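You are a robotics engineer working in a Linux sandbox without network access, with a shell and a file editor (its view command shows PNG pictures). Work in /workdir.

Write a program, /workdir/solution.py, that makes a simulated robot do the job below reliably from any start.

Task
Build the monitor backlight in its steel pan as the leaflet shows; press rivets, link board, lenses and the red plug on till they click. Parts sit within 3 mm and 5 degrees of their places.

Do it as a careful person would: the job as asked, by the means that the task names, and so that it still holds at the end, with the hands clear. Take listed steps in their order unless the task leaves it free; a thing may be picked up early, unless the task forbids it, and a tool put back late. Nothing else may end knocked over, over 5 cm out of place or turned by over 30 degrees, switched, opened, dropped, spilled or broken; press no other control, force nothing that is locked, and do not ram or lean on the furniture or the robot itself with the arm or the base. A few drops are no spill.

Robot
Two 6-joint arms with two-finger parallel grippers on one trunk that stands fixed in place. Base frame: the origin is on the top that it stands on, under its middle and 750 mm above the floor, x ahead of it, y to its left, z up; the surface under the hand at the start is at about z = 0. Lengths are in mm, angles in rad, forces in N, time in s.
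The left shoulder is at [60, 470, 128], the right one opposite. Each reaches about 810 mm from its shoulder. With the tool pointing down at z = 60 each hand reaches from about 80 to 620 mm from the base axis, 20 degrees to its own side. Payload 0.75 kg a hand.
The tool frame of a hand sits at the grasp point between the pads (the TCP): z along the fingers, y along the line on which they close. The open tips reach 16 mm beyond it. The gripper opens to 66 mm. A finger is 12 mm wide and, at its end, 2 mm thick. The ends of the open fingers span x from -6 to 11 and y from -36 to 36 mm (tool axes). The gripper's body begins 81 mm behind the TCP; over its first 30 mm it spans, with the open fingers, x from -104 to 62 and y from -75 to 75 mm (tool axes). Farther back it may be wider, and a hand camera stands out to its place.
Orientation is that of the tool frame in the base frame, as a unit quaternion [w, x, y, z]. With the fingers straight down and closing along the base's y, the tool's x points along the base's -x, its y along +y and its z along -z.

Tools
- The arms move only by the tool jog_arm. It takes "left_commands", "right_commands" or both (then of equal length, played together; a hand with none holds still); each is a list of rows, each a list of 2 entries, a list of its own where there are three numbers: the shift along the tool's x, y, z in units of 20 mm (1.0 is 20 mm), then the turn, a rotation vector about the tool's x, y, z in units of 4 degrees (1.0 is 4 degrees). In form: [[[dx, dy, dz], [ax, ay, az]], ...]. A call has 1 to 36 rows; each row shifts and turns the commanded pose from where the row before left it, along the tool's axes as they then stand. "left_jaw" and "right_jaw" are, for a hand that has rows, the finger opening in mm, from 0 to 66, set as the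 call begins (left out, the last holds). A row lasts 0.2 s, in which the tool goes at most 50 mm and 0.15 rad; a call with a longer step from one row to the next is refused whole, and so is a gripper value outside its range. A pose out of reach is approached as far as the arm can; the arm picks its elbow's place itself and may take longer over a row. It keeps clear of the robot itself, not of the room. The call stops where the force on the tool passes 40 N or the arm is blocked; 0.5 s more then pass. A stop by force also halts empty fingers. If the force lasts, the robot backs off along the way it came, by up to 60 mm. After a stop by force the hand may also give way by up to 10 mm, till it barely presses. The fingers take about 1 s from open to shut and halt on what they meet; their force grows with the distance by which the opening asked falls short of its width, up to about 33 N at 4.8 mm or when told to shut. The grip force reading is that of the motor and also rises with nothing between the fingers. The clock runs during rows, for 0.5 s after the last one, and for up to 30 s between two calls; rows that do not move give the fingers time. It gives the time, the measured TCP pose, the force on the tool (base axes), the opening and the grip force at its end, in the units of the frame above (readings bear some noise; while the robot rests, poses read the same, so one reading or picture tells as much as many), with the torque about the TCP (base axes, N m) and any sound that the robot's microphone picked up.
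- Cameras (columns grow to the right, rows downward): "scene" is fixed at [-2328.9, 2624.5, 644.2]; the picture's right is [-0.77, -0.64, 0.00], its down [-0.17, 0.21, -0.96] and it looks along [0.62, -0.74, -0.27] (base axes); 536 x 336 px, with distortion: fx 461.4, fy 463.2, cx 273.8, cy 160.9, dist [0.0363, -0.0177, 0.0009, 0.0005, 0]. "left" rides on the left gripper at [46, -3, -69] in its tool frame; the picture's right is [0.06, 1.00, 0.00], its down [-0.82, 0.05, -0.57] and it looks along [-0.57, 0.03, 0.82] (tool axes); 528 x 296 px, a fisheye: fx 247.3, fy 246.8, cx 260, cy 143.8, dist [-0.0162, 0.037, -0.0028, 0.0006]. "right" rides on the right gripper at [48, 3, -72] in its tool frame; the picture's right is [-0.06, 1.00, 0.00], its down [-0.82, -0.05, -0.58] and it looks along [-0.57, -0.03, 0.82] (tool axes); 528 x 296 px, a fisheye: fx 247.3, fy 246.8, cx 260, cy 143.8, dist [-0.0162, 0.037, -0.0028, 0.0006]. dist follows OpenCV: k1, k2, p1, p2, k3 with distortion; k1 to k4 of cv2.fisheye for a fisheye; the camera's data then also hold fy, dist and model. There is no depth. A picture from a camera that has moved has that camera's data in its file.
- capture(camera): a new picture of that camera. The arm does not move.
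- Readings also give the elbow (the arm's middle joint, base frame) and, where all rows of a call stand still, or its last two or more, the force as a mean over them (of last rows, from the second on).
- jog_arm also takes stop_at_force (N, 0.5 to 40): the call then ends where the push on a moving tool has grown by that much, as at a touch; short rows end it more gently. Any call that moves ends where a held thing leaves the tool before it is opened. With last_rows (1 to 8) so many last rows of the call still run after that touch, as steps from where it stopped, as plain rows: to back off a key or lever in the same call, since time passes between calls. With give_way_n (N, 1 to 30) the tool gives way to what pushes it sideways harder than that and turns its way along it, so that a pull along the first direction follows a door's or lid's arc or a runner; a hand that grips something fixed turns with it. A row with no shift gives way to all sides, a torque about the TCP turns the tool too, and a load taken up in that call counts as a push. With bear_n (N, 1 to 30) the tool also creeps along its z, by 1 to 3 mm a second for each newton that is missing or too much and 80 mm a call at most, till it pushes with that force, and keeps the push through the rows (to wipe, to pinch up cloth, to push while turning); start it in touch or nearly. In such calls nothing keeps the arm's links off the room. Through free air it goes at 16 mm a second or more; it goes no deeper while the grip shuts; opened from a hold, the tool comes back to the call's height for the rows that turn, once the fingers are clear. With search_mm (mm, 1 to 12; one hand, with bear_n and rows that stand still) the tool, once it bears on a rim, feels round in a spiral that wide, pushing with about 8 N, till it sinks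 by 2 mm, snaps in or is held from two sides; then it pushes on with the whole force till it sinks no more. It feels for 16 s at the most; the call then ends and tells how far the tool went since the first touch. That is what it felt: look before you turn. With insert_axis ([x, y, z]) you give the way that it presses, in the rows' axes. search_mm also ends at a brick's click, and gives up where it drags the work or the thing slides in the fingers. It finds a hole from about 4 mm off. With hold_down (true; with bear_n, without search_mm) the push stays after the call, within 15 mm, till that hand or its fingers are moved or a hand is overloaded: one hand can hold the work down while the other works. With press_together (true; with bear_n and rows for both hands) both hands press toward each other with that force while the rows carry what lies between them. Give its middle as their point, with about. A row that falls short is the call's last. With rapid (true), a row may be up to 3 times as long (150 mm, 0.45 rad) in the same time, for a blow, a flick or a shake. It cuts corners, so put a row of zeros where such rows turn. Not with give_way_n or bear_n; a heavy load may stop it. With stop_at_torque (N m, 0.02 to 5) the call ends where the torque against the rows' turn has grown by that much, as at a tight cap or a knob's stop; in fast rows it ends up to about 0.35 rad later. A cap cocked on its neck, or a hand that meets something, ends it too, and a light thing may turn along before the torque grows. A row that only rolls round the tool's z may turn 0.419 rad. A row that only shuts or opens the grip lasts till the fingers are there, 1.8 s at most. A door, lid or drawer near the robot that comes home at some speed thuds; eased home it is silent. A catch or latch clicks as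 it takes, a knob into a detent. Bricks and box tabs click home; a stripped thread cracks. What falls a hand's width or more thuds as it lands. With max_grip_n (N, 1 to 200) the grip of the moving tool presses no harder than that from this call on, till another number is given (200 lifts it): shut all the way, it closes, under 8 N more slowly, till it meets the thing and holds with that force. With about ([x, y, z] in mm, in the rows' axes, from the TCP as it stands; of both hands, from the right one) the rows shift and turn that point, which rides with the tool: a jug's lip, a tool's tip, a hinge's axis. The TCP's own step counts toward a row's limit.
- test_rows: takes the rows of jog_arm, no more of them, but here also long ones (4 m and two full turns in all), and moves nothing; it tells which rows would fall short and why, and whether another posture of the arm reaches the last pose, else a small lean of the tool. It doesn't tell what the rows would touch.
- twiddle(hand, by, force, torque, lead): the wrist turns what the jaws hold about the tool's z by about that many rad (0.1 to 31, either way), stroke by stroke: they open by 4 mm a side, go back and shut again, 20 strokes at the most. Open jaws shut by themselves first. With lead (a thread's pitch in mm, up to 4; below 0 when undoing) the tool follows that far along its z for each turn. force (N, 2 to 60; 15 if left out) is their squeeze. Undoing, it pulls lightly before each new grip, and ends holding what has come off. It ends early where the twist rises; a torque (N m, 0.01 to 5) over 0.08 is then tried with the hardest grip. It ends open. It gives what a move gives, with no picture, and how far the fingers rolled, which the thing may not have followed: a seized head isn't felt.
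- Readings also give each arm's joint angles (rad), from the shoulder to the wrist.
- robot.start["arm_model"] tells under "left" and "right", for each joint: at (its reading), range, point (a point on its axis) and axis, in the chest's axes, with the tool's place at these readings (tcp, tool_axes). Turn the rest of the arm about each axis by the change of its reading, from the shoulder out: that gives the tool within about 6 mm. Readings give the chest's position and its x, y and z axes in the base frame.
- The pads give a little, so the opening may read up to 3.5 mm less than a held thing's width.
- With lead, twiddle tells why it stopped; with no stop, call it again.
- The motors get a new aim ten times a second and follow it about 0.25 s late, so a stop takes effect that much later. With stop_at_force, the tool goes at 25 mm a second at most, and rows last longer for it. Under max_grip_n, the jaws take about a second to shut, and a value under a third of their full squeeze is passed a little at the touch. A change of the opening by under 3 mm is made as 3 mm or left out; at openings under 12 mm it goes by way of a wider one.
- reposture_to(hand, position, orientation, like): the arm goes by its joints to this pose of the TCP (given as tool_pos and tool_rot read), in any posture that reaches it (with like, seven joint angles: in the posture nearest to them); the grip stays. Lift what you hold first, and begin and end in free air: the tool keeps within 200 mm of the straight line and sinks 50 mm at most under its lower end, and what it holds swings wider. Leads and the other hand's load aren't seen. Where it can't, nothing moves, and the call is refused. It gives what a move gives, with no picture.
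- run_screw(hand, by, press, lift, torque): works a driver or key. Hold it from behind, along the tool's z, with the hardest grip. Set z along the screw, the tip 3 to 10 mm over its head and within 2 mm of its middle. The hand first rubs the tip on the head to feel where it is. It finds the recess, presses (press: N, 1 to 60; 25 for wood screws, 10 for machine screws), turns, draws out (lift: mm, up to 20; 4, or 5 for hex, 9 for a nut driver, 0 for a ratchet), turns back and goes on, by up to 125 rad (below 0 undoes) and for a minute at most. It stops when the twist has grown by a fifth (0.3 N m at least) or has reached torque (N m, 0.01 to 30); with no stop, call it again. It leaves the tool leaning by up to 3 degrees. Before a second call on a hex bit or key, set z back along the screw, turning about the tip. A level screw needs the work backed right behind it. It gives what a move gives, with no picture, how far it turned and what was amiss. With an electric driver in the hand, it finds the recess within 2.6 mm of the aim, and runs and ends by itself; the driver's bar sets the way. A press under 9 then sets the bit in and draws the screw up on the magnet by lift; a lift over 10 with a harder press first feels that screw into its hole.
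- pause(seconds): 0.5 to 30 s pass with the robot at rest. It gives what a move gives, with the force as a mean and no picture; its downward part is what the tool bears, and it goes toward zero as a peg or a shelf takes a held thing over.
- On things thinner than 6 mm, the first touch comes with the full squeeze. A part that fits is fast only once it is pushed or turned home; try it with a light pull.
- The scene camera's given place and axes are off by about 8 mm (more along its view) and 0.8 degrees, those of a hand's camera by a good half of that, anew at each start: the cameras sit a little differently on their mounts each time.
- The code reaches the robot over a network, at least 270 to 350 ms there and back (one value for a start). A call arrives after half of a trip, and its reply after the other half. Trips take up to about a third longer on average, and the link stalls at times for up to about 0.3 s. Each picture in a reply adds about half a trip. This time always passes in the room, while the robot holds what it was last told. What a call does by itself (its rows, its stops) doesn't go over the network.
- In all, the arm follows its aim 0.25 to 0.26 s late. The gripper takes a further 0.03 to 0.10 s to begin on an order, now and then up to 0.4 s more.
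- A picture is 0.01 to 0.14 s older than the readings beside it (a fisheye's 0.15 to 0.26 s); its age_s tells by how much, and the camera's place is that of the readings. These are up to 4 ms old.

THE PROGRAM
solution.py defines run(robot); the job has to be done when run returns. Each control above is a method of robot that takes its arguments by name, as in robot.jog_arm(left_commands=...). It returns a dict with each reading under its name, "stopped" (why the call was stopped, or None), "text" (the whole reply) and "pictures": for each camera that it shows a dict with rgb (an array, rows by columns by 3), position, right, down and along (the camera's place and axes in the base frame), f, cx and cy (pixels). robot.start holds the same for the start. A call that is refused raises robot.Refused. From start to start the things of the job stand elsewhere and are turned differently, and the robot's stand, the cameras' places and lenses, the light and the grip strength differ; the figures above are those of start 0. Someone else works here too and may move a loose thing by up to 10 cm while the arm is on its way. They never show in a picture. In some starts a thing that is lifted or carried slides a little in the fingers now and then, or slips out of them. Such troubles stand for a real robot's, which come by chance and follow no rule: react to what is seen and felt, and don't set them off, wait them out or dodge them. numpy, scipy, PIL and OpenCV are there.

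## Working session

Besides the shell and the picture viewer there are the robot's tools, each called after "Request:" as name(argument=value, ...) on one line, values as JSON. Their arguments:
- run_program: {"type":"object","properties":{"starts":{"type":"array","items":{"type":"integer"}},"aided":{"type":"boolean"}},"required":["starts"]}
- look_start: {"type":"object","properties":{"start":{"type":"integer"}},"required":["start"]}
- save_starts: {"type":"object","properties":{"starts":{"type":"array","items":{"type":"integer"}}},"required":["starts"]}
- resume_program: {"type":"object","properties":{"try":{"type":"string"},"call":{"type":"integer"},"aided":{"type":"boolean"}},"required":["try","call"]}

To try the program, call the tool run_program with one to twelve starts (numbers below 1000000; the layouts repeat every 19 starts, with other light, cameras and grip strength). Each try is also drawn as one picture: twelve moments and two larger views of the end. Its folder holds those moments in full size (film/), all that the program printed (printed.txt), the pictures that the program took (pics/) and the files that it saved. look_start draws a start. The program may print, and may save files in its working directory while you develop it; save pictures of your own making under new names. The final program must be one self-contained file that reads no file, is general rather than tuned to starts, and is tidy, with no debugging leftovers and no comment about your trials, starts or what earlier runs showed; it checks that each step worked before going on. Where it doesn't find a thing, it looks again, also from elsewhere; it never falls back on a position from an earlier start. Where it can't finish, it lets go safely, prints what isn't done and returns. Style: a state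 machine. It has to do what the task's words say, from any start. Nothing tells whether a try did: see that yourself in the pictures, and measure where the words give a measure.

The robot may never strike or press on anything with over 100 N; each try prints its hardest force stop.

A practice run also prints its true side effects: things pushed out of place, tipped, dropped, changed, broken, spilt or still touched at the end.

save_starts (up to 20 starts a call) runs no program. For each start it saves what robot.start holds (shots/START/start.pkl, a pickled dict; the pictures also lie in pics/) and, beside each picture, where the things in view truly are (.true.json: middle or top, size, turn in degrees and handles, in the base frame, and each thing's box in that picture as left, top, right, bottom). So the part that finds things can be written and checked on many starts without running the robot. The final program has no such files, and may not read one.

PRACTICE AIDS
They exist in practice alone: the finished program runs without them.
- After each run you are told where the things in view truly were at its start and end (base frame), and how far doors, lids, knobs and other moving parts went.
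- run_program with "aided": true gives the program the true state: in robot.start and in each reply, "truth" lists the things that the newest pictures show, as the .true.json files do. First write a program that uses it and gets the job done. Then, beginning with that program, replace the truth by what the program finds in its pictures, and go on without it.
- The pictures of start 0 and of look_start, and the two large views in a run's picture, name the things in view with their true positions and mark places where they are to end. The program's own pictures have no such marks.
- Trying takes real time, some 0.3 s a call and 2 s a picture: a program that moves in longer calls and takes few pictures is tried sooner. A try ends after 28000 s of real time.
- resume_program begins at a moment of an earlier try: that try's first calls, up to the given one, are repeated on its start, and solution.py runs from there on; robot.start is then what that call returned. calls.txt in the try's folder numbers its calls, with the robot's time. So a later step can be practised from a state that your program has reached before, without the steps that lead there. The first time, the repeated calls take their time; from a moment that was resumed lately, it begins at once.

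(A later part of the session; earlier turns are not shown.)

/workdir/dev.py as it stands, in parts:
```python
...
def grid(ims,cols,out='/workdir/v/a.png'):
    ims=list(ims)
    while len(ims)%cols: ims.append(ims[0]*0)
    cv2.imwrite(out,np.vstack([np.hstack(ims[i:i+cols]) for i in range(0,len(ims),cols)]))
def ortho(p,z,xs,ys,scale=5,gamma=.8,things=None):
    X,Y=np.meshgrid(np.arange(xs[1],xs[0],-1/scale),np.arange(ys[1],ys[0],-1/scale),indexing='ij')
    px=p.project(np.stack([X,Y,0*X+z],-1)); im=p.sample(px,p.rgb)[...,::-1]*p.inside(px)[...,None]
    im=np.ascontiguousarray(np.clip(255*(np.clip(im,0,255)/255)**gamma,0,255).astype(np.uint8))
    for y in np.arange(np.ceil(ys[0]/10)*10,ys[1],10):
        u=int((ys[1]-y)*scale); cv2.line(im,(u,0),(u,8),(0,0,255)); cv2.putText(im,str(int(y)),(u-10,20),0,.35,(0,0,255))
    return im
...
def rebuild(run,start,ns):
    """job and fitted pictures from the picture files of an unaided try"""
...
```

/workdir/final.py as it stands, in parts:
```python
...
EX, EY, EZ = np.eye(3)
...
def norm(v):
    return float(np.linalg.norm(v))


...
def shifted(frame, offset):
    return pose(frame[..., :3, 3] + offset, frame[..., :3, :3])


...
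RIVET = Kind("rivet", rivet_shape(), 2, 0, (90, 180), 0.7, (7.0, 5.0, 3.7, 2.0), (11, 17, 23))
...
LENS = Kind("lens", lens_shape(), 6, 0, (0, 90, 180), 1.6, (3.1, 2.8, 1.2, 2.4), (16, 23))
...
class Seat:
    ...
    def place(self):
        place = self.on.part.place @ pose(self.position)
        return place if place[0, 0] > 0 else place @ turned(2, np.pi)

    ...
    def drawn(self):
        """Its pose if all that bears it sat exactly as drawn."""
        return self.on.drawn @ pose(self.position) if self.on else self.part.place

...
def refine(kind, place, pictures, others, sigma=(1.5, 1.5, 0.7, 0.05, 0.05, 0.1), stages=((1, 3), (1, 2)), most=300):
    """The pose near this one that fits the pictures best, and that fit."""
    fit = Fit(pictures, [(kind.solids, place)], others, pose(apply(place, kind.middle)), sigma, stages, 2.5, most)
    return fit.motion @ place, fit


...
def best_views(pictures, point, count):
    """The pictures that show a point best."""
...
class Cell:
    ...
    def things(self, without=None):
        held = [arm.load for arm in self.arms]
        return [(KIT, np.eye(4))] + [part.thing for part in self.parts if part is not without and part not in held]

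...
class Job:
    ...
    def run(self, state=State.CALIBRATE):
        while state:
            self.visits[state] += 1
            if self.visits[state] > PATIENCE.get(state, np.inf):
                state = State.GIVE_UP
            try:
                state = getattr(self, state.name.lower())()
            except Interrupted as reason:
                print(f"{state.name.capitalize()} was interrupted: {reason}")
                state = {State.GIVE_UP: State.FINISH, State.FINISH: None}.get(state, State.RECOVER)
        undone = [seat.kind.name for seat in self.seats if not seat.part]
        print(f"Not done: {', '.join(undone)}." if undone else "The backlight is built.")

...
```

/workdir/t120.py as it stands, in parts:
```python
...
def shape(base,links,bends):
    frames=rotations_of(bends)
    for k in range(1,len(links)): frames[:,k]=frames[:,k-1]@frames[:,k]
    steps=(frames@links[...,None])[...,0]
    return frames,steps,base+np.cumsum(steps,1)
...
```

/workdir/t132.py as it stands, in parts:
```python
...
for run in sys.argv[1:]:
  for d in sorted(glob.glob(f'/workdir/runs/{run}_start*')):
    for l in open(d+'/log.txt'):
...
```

```bash
cd /workdir && cmp solution.py bak/final_038.py && echo "solution = validated build"; for s in 76049 76068 76087; do echo == $s; awk '/^INSPECT link/{f=1} f' runs/040_start$s/log.txt | head -22 | cut -c1-170; done
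```

```text
solution = validated build
== 76049
INSPECT link board n=273 t=511.8
    seen link board [ -96.79 -331.11   12.24] 1.02 [ 0.45 -0.72  0.52]
    belief [ -96.8 -331.1   12.2] tilt 59 truth [-0.2  0.1 -0.2] 58 cpu 4.8
GRASP link board n=281 t=532.7
    plan right True 1.36 [29, -30] 31.2 [ 0.04 92.14 25.03]
    lower [ 0.61  1.25 -0.07] [4.89 9.55 6.63 2.53 2.76 4.76]
    confirm 0.77 300 0.78 [ 0.17  0.   -0.24]
    lower [ 0.51 -0.09 -0.33] [4.91 9.54 6.66 2.59 2.74 4.84]
    at [-1.26  1.5   0.4 ]
    lower [-0.47  0.36  0.27] [4.97 9.41 6.55 2.52 2.77 5.06]
    at [0.17 0.35 0.05]
    grip 17.2 18.2
ALIGN link board n=296 t=559.5
    lower [ 0.43 -1.02 -0.98] [5.13 9.45 6.56 2.48 2.76 5.17]
    held 0.73 [ 0.68  0.36  0.1  -0.25 -2.6   0.28]
    pan 0.72 500 [0.01 0.08] [0.07 0.22]
    tilt 0
    belief [ 0.1 90.8 36.7] tilt 3 truth [-0.1  0.2  0.3] 2 cpu 0.9
FIT link board n=301 t=572.0
    lower [1.3  1.29 2.3 ] [5.26 9.31 6.54 2.42 2.68 5.37]
    lower [0.48 0.41 1.51] [5.23 9.24 6.52 2.42 2.65 5.32]
    tap [0. 0.] [ 0.48  0.41 10.11] [-0.01  0.73  4.01]
== 76068
INSPECT link board n=654 t=1145.7
    seen link board [ -96.74 -331.1    12.18] 1.13 [ 0.45 -0.73  0.51]
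    belief [ -96.7 -331.1   12.2] tilt 59 truth [-0.3  0.1 -0.2] 58 cpu 5.0
GRASP link board n=660 t=1158.5
    plan right True 1.37 [29, -30] 31.2 [-0.66 91.37 25.05]
    lower [1.3  0.33 0.73] [5.65 6.78 5.25 2.17 2.99 5.16]
    confirm 0.76 300 0.77 [ 0.05 -0.1  -0.16]
    lower [-0.29 -0.07 -0.54] [5.69 6.72 5.2  2.16 2.98 5.26]
    at [-0.42  0.07 -0.17]
    grip 17.1 18.2
ALIGN link board n=670 t=1178.0
    lower [-0.45 -0.18 -0.99] [5.65 6.77 5.22 2.16 3.   5.22]
    held 0.77 [ 1.4   0.59  0.31  0.15 -2.91  0.49]
    pan 0.74 465 [0.02 0.22] [-0.61 -0.4 ]
    tilt 0
    belief [-1.7 90.3 36.2] tilt 3 truth [-0.3 -0.3 -0.2] 4 cpu 1.0
FIT link board n=675 t=1190.3
    lower [0.22 1.24 0.54] [5.66 6.64 5.23 2.13 2.93 5.26]
    lower [ 0.91 -1.19 -1.15] [5.68 6.69 5.24 2.14 2.96 5.25]
    lower [ 1.87 -1.5  -2.74] [5.72 6.67 5.24 2.15 2.94 5.23]
    tap [0. 0.] [ 1.87 -1.5   5.86] [0.11 0.59 1.15]
PUSH link board n=687 t=1208.4
== 76087
INSPECT link board n=227 t=462.2
    seen link board [ -96.77 -331.04   12.36] 1.0 [ 0.46 -0.73  0.51]
    belief [ -96.8 -331.    12.4] tilt 59 truth [-0.2  0.  -0.4] 58 cpu 4.5
GRASP link board n=235 t=483.3
    plan right True 1.37 [29, -30] 31.2 [-0.13 91.98 25.28]
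    lower [ 0.36  0.97 -0.21] [ 4.87 10.13  6.9   2.48  2.66  4.58]
    confirm 0.69 300 0.63 [ 0.21 -0.07 -0.25]
    lower [-0.41  0.99  0.06] [4.84 9.91 6.74 2.39 2.75 4.63]
    lower [-0.01  0.    0.4 ] [4.87 9.81 6.67 2.37 2.78 4.75]
    at [-0.1   0.05 -0.54]
    grip 17.0 18.2
ALIGN link board n=249 t=509.1
    lower [ 0.5   0.48 -0.57] [5.   9.57 6.7  2.35 2.6  4.9 ]
    held 0.68 [ 0.89  0.34  0.53 -0.41 -1.27  0.31]
    pan 0.66 488 [0.02 0.08] [-0.12  0.06]
    tilt 0
    belief [-0.1 92.1 36.9] tilt 2 truth [ 0.1 -0.1  0.1] 2 cpu 0.9
FIT link board n=254 t=521.7
    lower [ 0.3   0.69 -0.62] [5.02 9.52 6.73 2.35 2.57 4.92]
    tap [0. 0.] [0.3  0.69 7.98] [-0.24  0.91  3.9 ]
    trial [-0.79 -0.39  0.9 ] False
PUSH link board n=259 t=530.5
```

```bash
cd /workdir && awk '/^INSPECT rivet/{f=1} f' runs/040_start76068/log.txt | grep -v "lower\|trial" | head -90 | cut -c1-150
```

```text
INSPECT rivet n=141 t=288.5
    seen rivet [ -56.72 -256.05   12.66] 1.02 [-0.09  1.   -0.02]
    belief [ -56.7 -256.1   12.7] tilt 91 truth [-0.3  0.1  0.3] 91 cpu 2.9
GRASP rivet n=149 t=307.9
    plan right True 1.9 [-51, 40] 24.6 [ 33.06 -87.81  18.02]
    confirm 0.87 97 1.06 [-0.1  -0.27  0.19]
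    at [-0.91 -0.63 -0.21]
    grip 10.4 11.6
ALIGN rivet n=159 t=327.1
    held 0.83 [-0.46  0.93  0.08  0.01 -1.51 -0.01]
    pan 0.9 196 [0.07 0.04] [0.22 0.23]
    bearer 0.95 37 [-0.15  0.6  -0.  ] off [-1.25  0.6  -0.  ]
    tilt 0
    belief [ 33.8 -90.2  31.6] tilt 1 truth [ 0.2 -0.8 -0.6] 0 cpu 0.5
FIT rivet n=164 t=339.1
    tap [0. 0.] [ 0.05  0.66 10.07] [0.13 1.28 5.64]
    tap [ 0.2 -0.4] [ 0.83  0.09 10.38] [0.62 0.2  5.81]
    tap [ 0.  -0.6] [ 0.71 -0.79 11.05] [ 0.57 -0.71  5.57]
    tap [-0.6  0.2] [-0.29 -0.09 10.33] [-0.48  0.56  5.58]
    tap [-1.   1.2] [-1.55  1.54  8.45] [-1.71  1.53  5.69]
    tap [ 1.  -1.6] [ 0.88 -1.47  9.77] [ 0.61 -1.6   5.9 ]
    tap [-1.   0.6] [-0.99  0.91 11.03] [-1.3   0.81  5.75]
    tap [-0.4 -0.6] [-0.67 -0.61 10.3 ] [-0.78 -0.63  5.77]
ALIGN rivet n=216 t=413.8
    held 0.88 [ 0.65 -1.13  0.11 -0.11 -0.11 -0.59]
    pan 0.96 196 [-0.09 -0.06] [0.18 0.19]
    bearer 0.65 37 [ 0.11  0.18 -0.  ] off [-1.15  0.18  0.  ]
    tilt 0
    belief [ 33.9 -87.3  35.5] tilt 0 truth [0.1 0.3 0.5] 1 cpu 0.5
FIT rivet n=221 t=419.9
    tap [0. 0.] [-0.15  0.68 10.32] [-0.21  0.29  6.2 ]
    tap [ 0.6 -0.8] [ 0.49 -1.15  9.74] [ 0.28 -1.06  6.39]
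    tap [-1.   1.2] [-1.33  1.08  9.72] [-1.31  1.18  6.3 ]
    tap [ 0.8 -0.2] [0.9  0.46 9.  ] [0.25 0.55 6.13]
    tap [ 1.2 -1. ] [ 0.7  -0.41 10.26] [ 0.04 -0.72  6.47]
    tap [ 1.4 -1.6] [ 1.44 -1.79 10.67] [ 1.16 -2.9   6.37]
    tap [-1.  -0.2] [-0.75  0.39 10.4 ] [-1.28  0.07  6.36]
    tap [-0.6  1.8] [-0.27  1.61 12.05] [-0.4   1.54  6.29]
ALIGN rivet n=282 t=508.3
    held 0.88 [-0.23  0.24 -0.1   0.11 -0.43  0.39]
    pan 0.96 201 [-0.02 -0.04] [0.2  0.16]
    bearer 0.75 32 [ 1.21 -0.11  0.  ] off [ 0.07 -0.11  0.  ]
    tilt 0
    belief [ 33.  -87.7  31.9] tilt 0 truth [-0.  -0.3  0.1] 1 cpu 0.6
FIT rivet n=287 t=514.3
    tap [0. 0.] [-0.08  0.06 10.19] [-0.13  0.07  6.08]
    tap [ 0.8 -1. ] [ 0.71 -1.35  8.99] [ 0.61 -1.42  6.31]
    tap [-0.8  1.2] [-1.39  1.45 10.39] [-1.48  1.35  6.16]
    tap [-0.2  1.2] [-0.77  1.16 10.  ] [-0.86  0.96  6.26]
    tap [ 1.  -0.2] [ 2.06 -0.77 10.2 ] [ 1.89 -0.56  6.56]
    tap [0.8 0.2] [ 0.99  0.64 10.29] [1.25 1.03 6.33]
    tap [-0.4 -0.8] [ 0.13 -0.52 10.37] [-0.05 -0.61  6.32]
    tap [ 1.6 -2.2] [ 1.41 -2.33 10.38] [ 1.54 -2.04  6.2 ]
ALIGN rivet n=352 t=608.3
    held 0.87 [ 0.09  0.22  0.12 -0.14 -0.03 -0.59]
    pan 0.97 191 [-0.01 -0.06] [0.17 0.09]
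    bearer 0.82 28 [ 0.11  0.2  -0.  ] off [ 0.17  0.2  -0.  ]
    tilt 0
    belief [ 34.  -88.   36.3] tilt 1 truth [0.  0.  0.7] 1 cpu 0.4
FIT rivet n=357 t=614.5
    tap [0. 0.] [ 0.55 -0.11 10.16] [ 0.34 -0.1   6.39]
    tap [-0.8  0.8] [-0.68  0.4   9.29] [-0.4   0.41  6.31]
    tap [ 0.8 -1.4] [ 1.21 -1.11  9.01] [ 1.1  -0.81  6.37]
    tap [-1.   1.6] [-0.98  2.02 10.55] [-0.92  2.1   6.29]
    tap [-0.2 -1.2] [-0.17 -1.19 11.02] [-0.36 -1.4   6.39]
    tap [ 1.4 -2.2] [ 1.43 -1.68 10.28] [ 1.2  -1.81  6.26]
    tap [0.2 1.2] [-0.26  0.76  9.39] [-0.14  0.83  6.32]
    tap [-1.8  1. ] [-1.78  0.83 10.14] [-2.18  0.99  6.17]
ALIGN rivet n=423 t=709.9
    belief [ 34.  -88.   36.3] tilt 1 truth [ -2.    1.  -10.3] 2 cpu 0.1
LAY rivet n=423 t=709.9
    laid [-0.64 -0.5   0.2 ]
INSPECT rivet n=434 t=731.3
    seen rivet [ -58.73 -257.58   13.34] 1.05 [-0.13  0.99 -0.04]
    belief [ -58.7 -257.6   13.3] tilt 92 truth [-0.3  0.6 -0.3] 91 cpu 3.3
GRASP rivet n=441 t=751.2
    plan right True 2.39 [42, -50] 24.6 [ 34.29 -87.74  18.17]
    confirm 0.8 96 0.6 [0.04 0.14 0.04]
    at [-0.18 -0.63  0.03]
    grip 10.4 11.6
ALIGN rivet n=454 t=774.2
    held 0.95 [-0.56  0.29  0.26  0.01 -3.22  0.08]
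    pan 0.82 500 [ 0.12 -0.07] [0.32 0.03]
    bearer 0.47 455 [0.47 0.59 0.04] off [ 0.17  0.2  -0.  ]
    belief [ 34.  -86.2  33.4] tilt 4 truth [-0.   0.2 -0.4] 2 cpu 0.8
ALIGN rivet n=460 t=784.2
    held 0.9 [ 0.62 -0.03  0.39 -0.1  -1.46  0.7 ]
    pan 0.77 500 [ 0.05 -0.01] [0.38 0.02]
    bearer 0.46 456 [0.3  0.59 0.04] off [ 0.17  0.2  -0.  ]
    belief [ 33.3 -87.4  34.5] tilt 2 truth [-0.3  0.4 -0.5] 2 cpu 0.7
```

```bash
cd /workdir && cat > t140.py <<'E'
import sys,glob,os
from dev import *
run=sys.argv[1]; ims=[]
for d in sorted(glob.glob(f'/workdir/runs/{run}_start*')):
    s=int(d.split('start')[1])
    if 'is built' not in open(d+'/printed.txt').read(): continue
    ns=sorted((os.path.basename(f).split('_')[0] for f in glob.glob(d+'/pics/*.png') if 'scene' not in f),key=int)[-2:]
    print(s,end=': '); job,pics=rebuild(run,s,ns); print()
    for p,ys in zip(pics,((-112,5),(-5,112))):
        im=ortho(p,22,(-62,62),ys,1.6); cv2.putText(im,str(s),(3,im.shape[0]-5),0,.45,(0,0,255),1); ims.append(im)
    ims[-2],ims[-1]=ims[-1],ims[-2]
grid(ims,8)
E
timeout 500 python3 t140.py 039
```

```text
76000: 715 0.75 600; 717 0.85 600; 
76022: 711 0.85 600; 715 0.83 600; 
76049: 817 0.84 600; 819 0.83 600; 
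76058: 714 0.82 600; 716 0.82 600; 
76080: 541 0.91 600; 543 0.83 600; 
76101: 632 0.83 600; 634 0.83 600; 
76141: 609 0.81 600; 611 0.84 600; 
76162: 718 0.81 600; 721 0.87 600; 
76184: 618 0.83 600; 620 0.93 600; 
76205: 740 0.81 600; 742 0.91 600; 
76225: 723 0.76 600; 725 0.9 600; 
```

View /workdir/v/a.png

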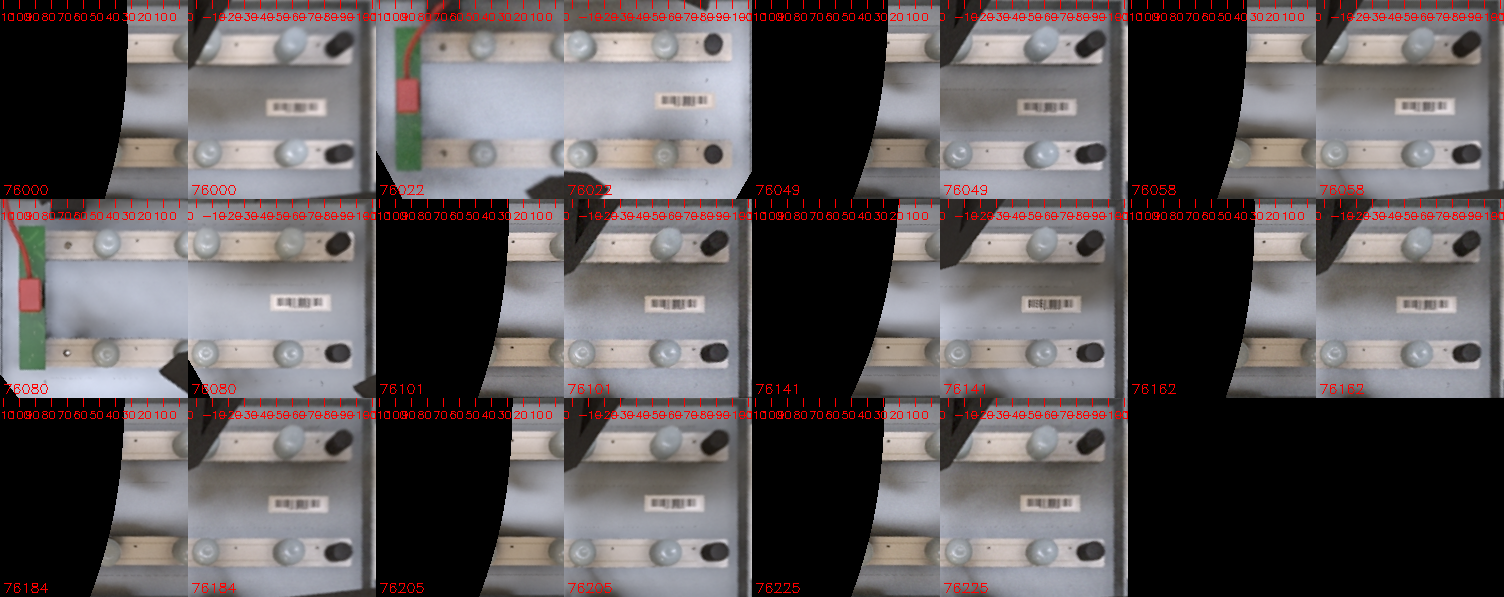

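```bash
cd /workdir && cat > t141.py <<'E'
import sys,glob,os,contextlib
from dev import *
run=sys.argv[1]
for d in sorted(glob.glob(f'/workdir/runs/{run}_start*')):
    s=int(d.split('start')[1])
    if 'is built' not in open(d+'/printed.txt').read(): continue
    ns=sorted((os.path.basename(f).split('_')[0] for f in glob.glob(d+'/pics/*.png') if 'scene' not in f),key=int)[-5:]
    with contextlib.redirect_stdout(io.StringIO()): job,pics=rebuild(run,s,ns)
    out=[]
    for seat in job.seats:
        if seat.kind in (RIVET,LENS) and seat.drawn[1,3]<-50:
            p=seat.part; views=best_views(pics,p.middle,3)
            pl,fit=refine(p.kind,p.place,views,job.cell.things(p),(2,2,2,.01,.01,.01),((2,4),(1,3),(1,2)))
            o=(pl-p.place)[:3,3]; out.append(f"{p.kind.name[0]}{len(views)} xy {norm(o[:2]):.1f} z {o[2]:+.1f} ({fit.support:.2f})")
    print(s,' | '.join(out),flush=True)
E
timeout 560 python3 t141.py 039
```

```text
76000 r3 xy 0.1 z +0.6 (0.59) | r3 xy 0.2 z -3.4 (0.44) | l3 xy 1.0 z +0.0 (0.75) | l3 xy 0.4 z +1.2 (0.58)
76022 r2 xy 0.2 z +0.8 (0.88) | r3 xy 0.2 z -0.3 (0.75) | l2 xy 1.3 z +0.8 (0.58) | l3 xy 3.5 z -2.3 (0.52)
76049 r3 xy 0.2 z +0.2 (0.96) | r3 xy 0.4 z +0.8 (0.81) | l3 xy 0.5 z +0.3 (0.85) | l3 xy 0.7 z +0.4 (0.68)
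76058 r3 xy 0.6 z -0.5 (0.68) | r3 xy 4.1 z -4.4 (0.38) | l3 xy 1.8 z +2.0 (0.64) | l3 xy 0.9 z -0.4 (0.52)
76080 r3 xy 3.1 z -3.8 (0.64) | r3 xy 0.2 z -0.1 (0.69) | l3 xy 0.2 z +0.5 (0.61) | l3 xy 2.4 z +4.7 (0.54)
76101 r3 xy 0.6 z -0.5 (0.95) | r3 xy 0.2 z -0.3 (0.81) | l3 xy 1.5 z +1.5 (0.76) | l3 xy 0.6 z -0.4 (0.73)
76141 r3 xy 0.1 z +0.1 (0.89) | r3 xy 0.1 z +0.2 (0.90) | l3 xy 0.8 z +0.7 (0.57) | l3 xy 0.8 z -1.1 (0.69)
76162 r3 xy 0.6 z -0.5 (0.73) | r3 xy 0.1 z +0.7 (0.88) | l3 xy 1.7 z +1.7 (0.58) | l3 xy 0.8 z -0.2 (0.70)
76184 r3 xy 0.7 z +1.3 (0.60) | r3 xy 0.4 z +0.8 (0.86) | l3 xy 2.5 z +3.0 (0.67) | l3 xy 0.8 z +0.8 (0.72)
76205 r3 xy 0.2 z +0.0 (0.90) | r3 xy 0.3 z +0.3 (0.69) | l3 xy 1.1 z +1.6 (0.66) | l3 xy 0.8 z +0.7 (0.75)
76225 r3 xy 0.7 z +1.6 (0.50) | r3 xy 1.1 z +1.0 (0.67) | l3 xy 0.1 z -0.2 (0.44) | l3 xy 0.6 z +1.1 (0.68)
```

```bash
cd /workdir && cmp solution.py runs/039_start76225/solution.py && echo "identical to the file that was tried"; sed -n 1,18p solution.py; grep -n -i "note(\|truth\|pickle\|imwrite\|[^_a-z]open(\|trial\|debug\|todo\|start [0-9]\|layout" solution.py; grep -n "print(" solution.py
```

```text
identical to the file that was tried
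"""Builds the monitor backlight in its pan: two light bars, two rivets, the link board, six lenses, the red plug.

The hand cameras find the kit and the parts by fitting their shapes to the edges in the pictures; the same fits
calibrate the arms. A state machine (class Job, at the end) then takes one seat after the other: it looks at a part,
grasps it, measures it over its seat, feels it in, and pushes till it clicks. Lengths are in mm, forces in N.
"""
import copy
from enum import Enum, auto

import cv2
import numpy as np
from scipy.optimize import least_squares
from scipy.sparse import coo_matrix
from scipy.sparse.csgraph import connected_components
from scipy.spatial import ConvexHull
from scipy.spatial.transform import Rotation

# ---------------------------------------------------------------- rigid motions
2114:                print(f"{state.name.capitalize()} was interrupted: {reason}")
2117:        print(f"Not done: {', '.join(undone)}." if undone else "The backlight is built.")
```

```bash
cd /workdir && cat > t141.py <<'E'
import sys,glob,os,contextlib
from dev import *
run=sys.argv[1]
for d in sorted(glob.glob(f'/workdir/runs/{run}_start*')):
    s=int(d.split('start')[1])
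    if 'is built' not in open(d+'/printed.txt').read(): continue
    ns=sorted((os.path.basename(f).split('_')[0] for f in glob.glob(d+'/pics/*.png') if 'scene' not in f),key=int)[-5:]
    with contextlib.redirect_stdout(io.StringIO()): job,pics=rebuild(run,s,ns)
    out=[]
    for seat in job.seats:
        if seat.kind in (RIVET,LENS) and seat.drawn[1,3]<-50:
            p=seat.part; views=best_views(pics,p.middle,3)
            fits=[refine(p.kind,shifted(p.place,z*EZ),views,job.cell.things(p),(.15,.15,1.5,.005,.005,.005),((1,3),(1,2))) for z in (0,1.2,2.4,3.7)]
            pl,fit=max(fits,key=lambda e:e[1].support)
            out.append(f"{p.kind.name[:4]} x{p.place[0,3]:+.0f} z {(pl-p.place)[2,3]:+.1f} ({fit.support:.2f})")
    print(s,' | '.join(out),flush=True)
E
timeout 560 python3 t141.py 039
```

```text
76000 rive x+34 z +0.6 (0.59) | rive x-34 z +4.9 (0.43) | lens x+34 z -0.4 (0.64) | lens x-34 z +0.9 (0.56)
76022 rive x+34 z +1.0 (0.86) | rive x-34 z -0.1 (0.79) | lens x+34 z -0.6 (0.56) | lens x-34 z +0.1 (0.62)
76049 rive x+34 z +0.3 (0.96) | rive x-34 z +0.7 (0.80) | lens x+34 z -0.0 (0.81) | lens x-34 z +0.0 (0.70)
76058 rive x+34 z +0.0 (0.68) | rive x-34 z +0.4 (0.40) | lens x+34 z +0.4 (0.53) | lens x-34 z -0.1 (0.50)
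76080 rive x+34 z +0.4 (0.64) | rive x-34 z -0.0 (0.70) | lens x+34 z +0.6 (0.49) | lens x-34 z +0.4 (0.58)
76101 rive x+34 z +0.3 (0.93) | rive x-34 z -0.1 (0.84) | lens x+34 z -0.3 (0.69) | lens x-34 z -0.0 (0.75)
76141 rive x+34 z +0.2 (0.91) | rive x-34 z +0.1 (0.91) | lens x+34 z +0.0 (0.58) | lens x-34 z -0.2 (0.66)
76162 rive x+34 z +0.4 (0.73) | rive x-34 z +0.8 (0.90) | lens x+34 z -0.4 (0.53) | lens x-34 z -0.4 (0.72)
76184 rive x+34 z +0.4 (0.59) | rive x-34 z +0.5 (0.88) | lens x+34 z +0.3 (0.49) | lens x-34 z +0.1 (0.70)
76205 rive x+34 z +0.2 (0.92) | rive x-34 z +0.2 (0.68) | lens x+34 z +0.2 (0.70) | lens x-34 z +0.1 (0.75)
76225 rive x+34 z +0.8 (0.50) | rive x-34 z +0.6 (0.64) | lens x+34 z -0.2 (0.40) | lens x-34 z +0.5 (0.66)
```

```bash
cd /workdir && cmp solution.py runs/039_start76225/solution.py && echo "solution.py is the file that was tried" && python3 -c "import solution; print(callable(solution.run))"
```

```text
solution.py is the file that was tried
True
```

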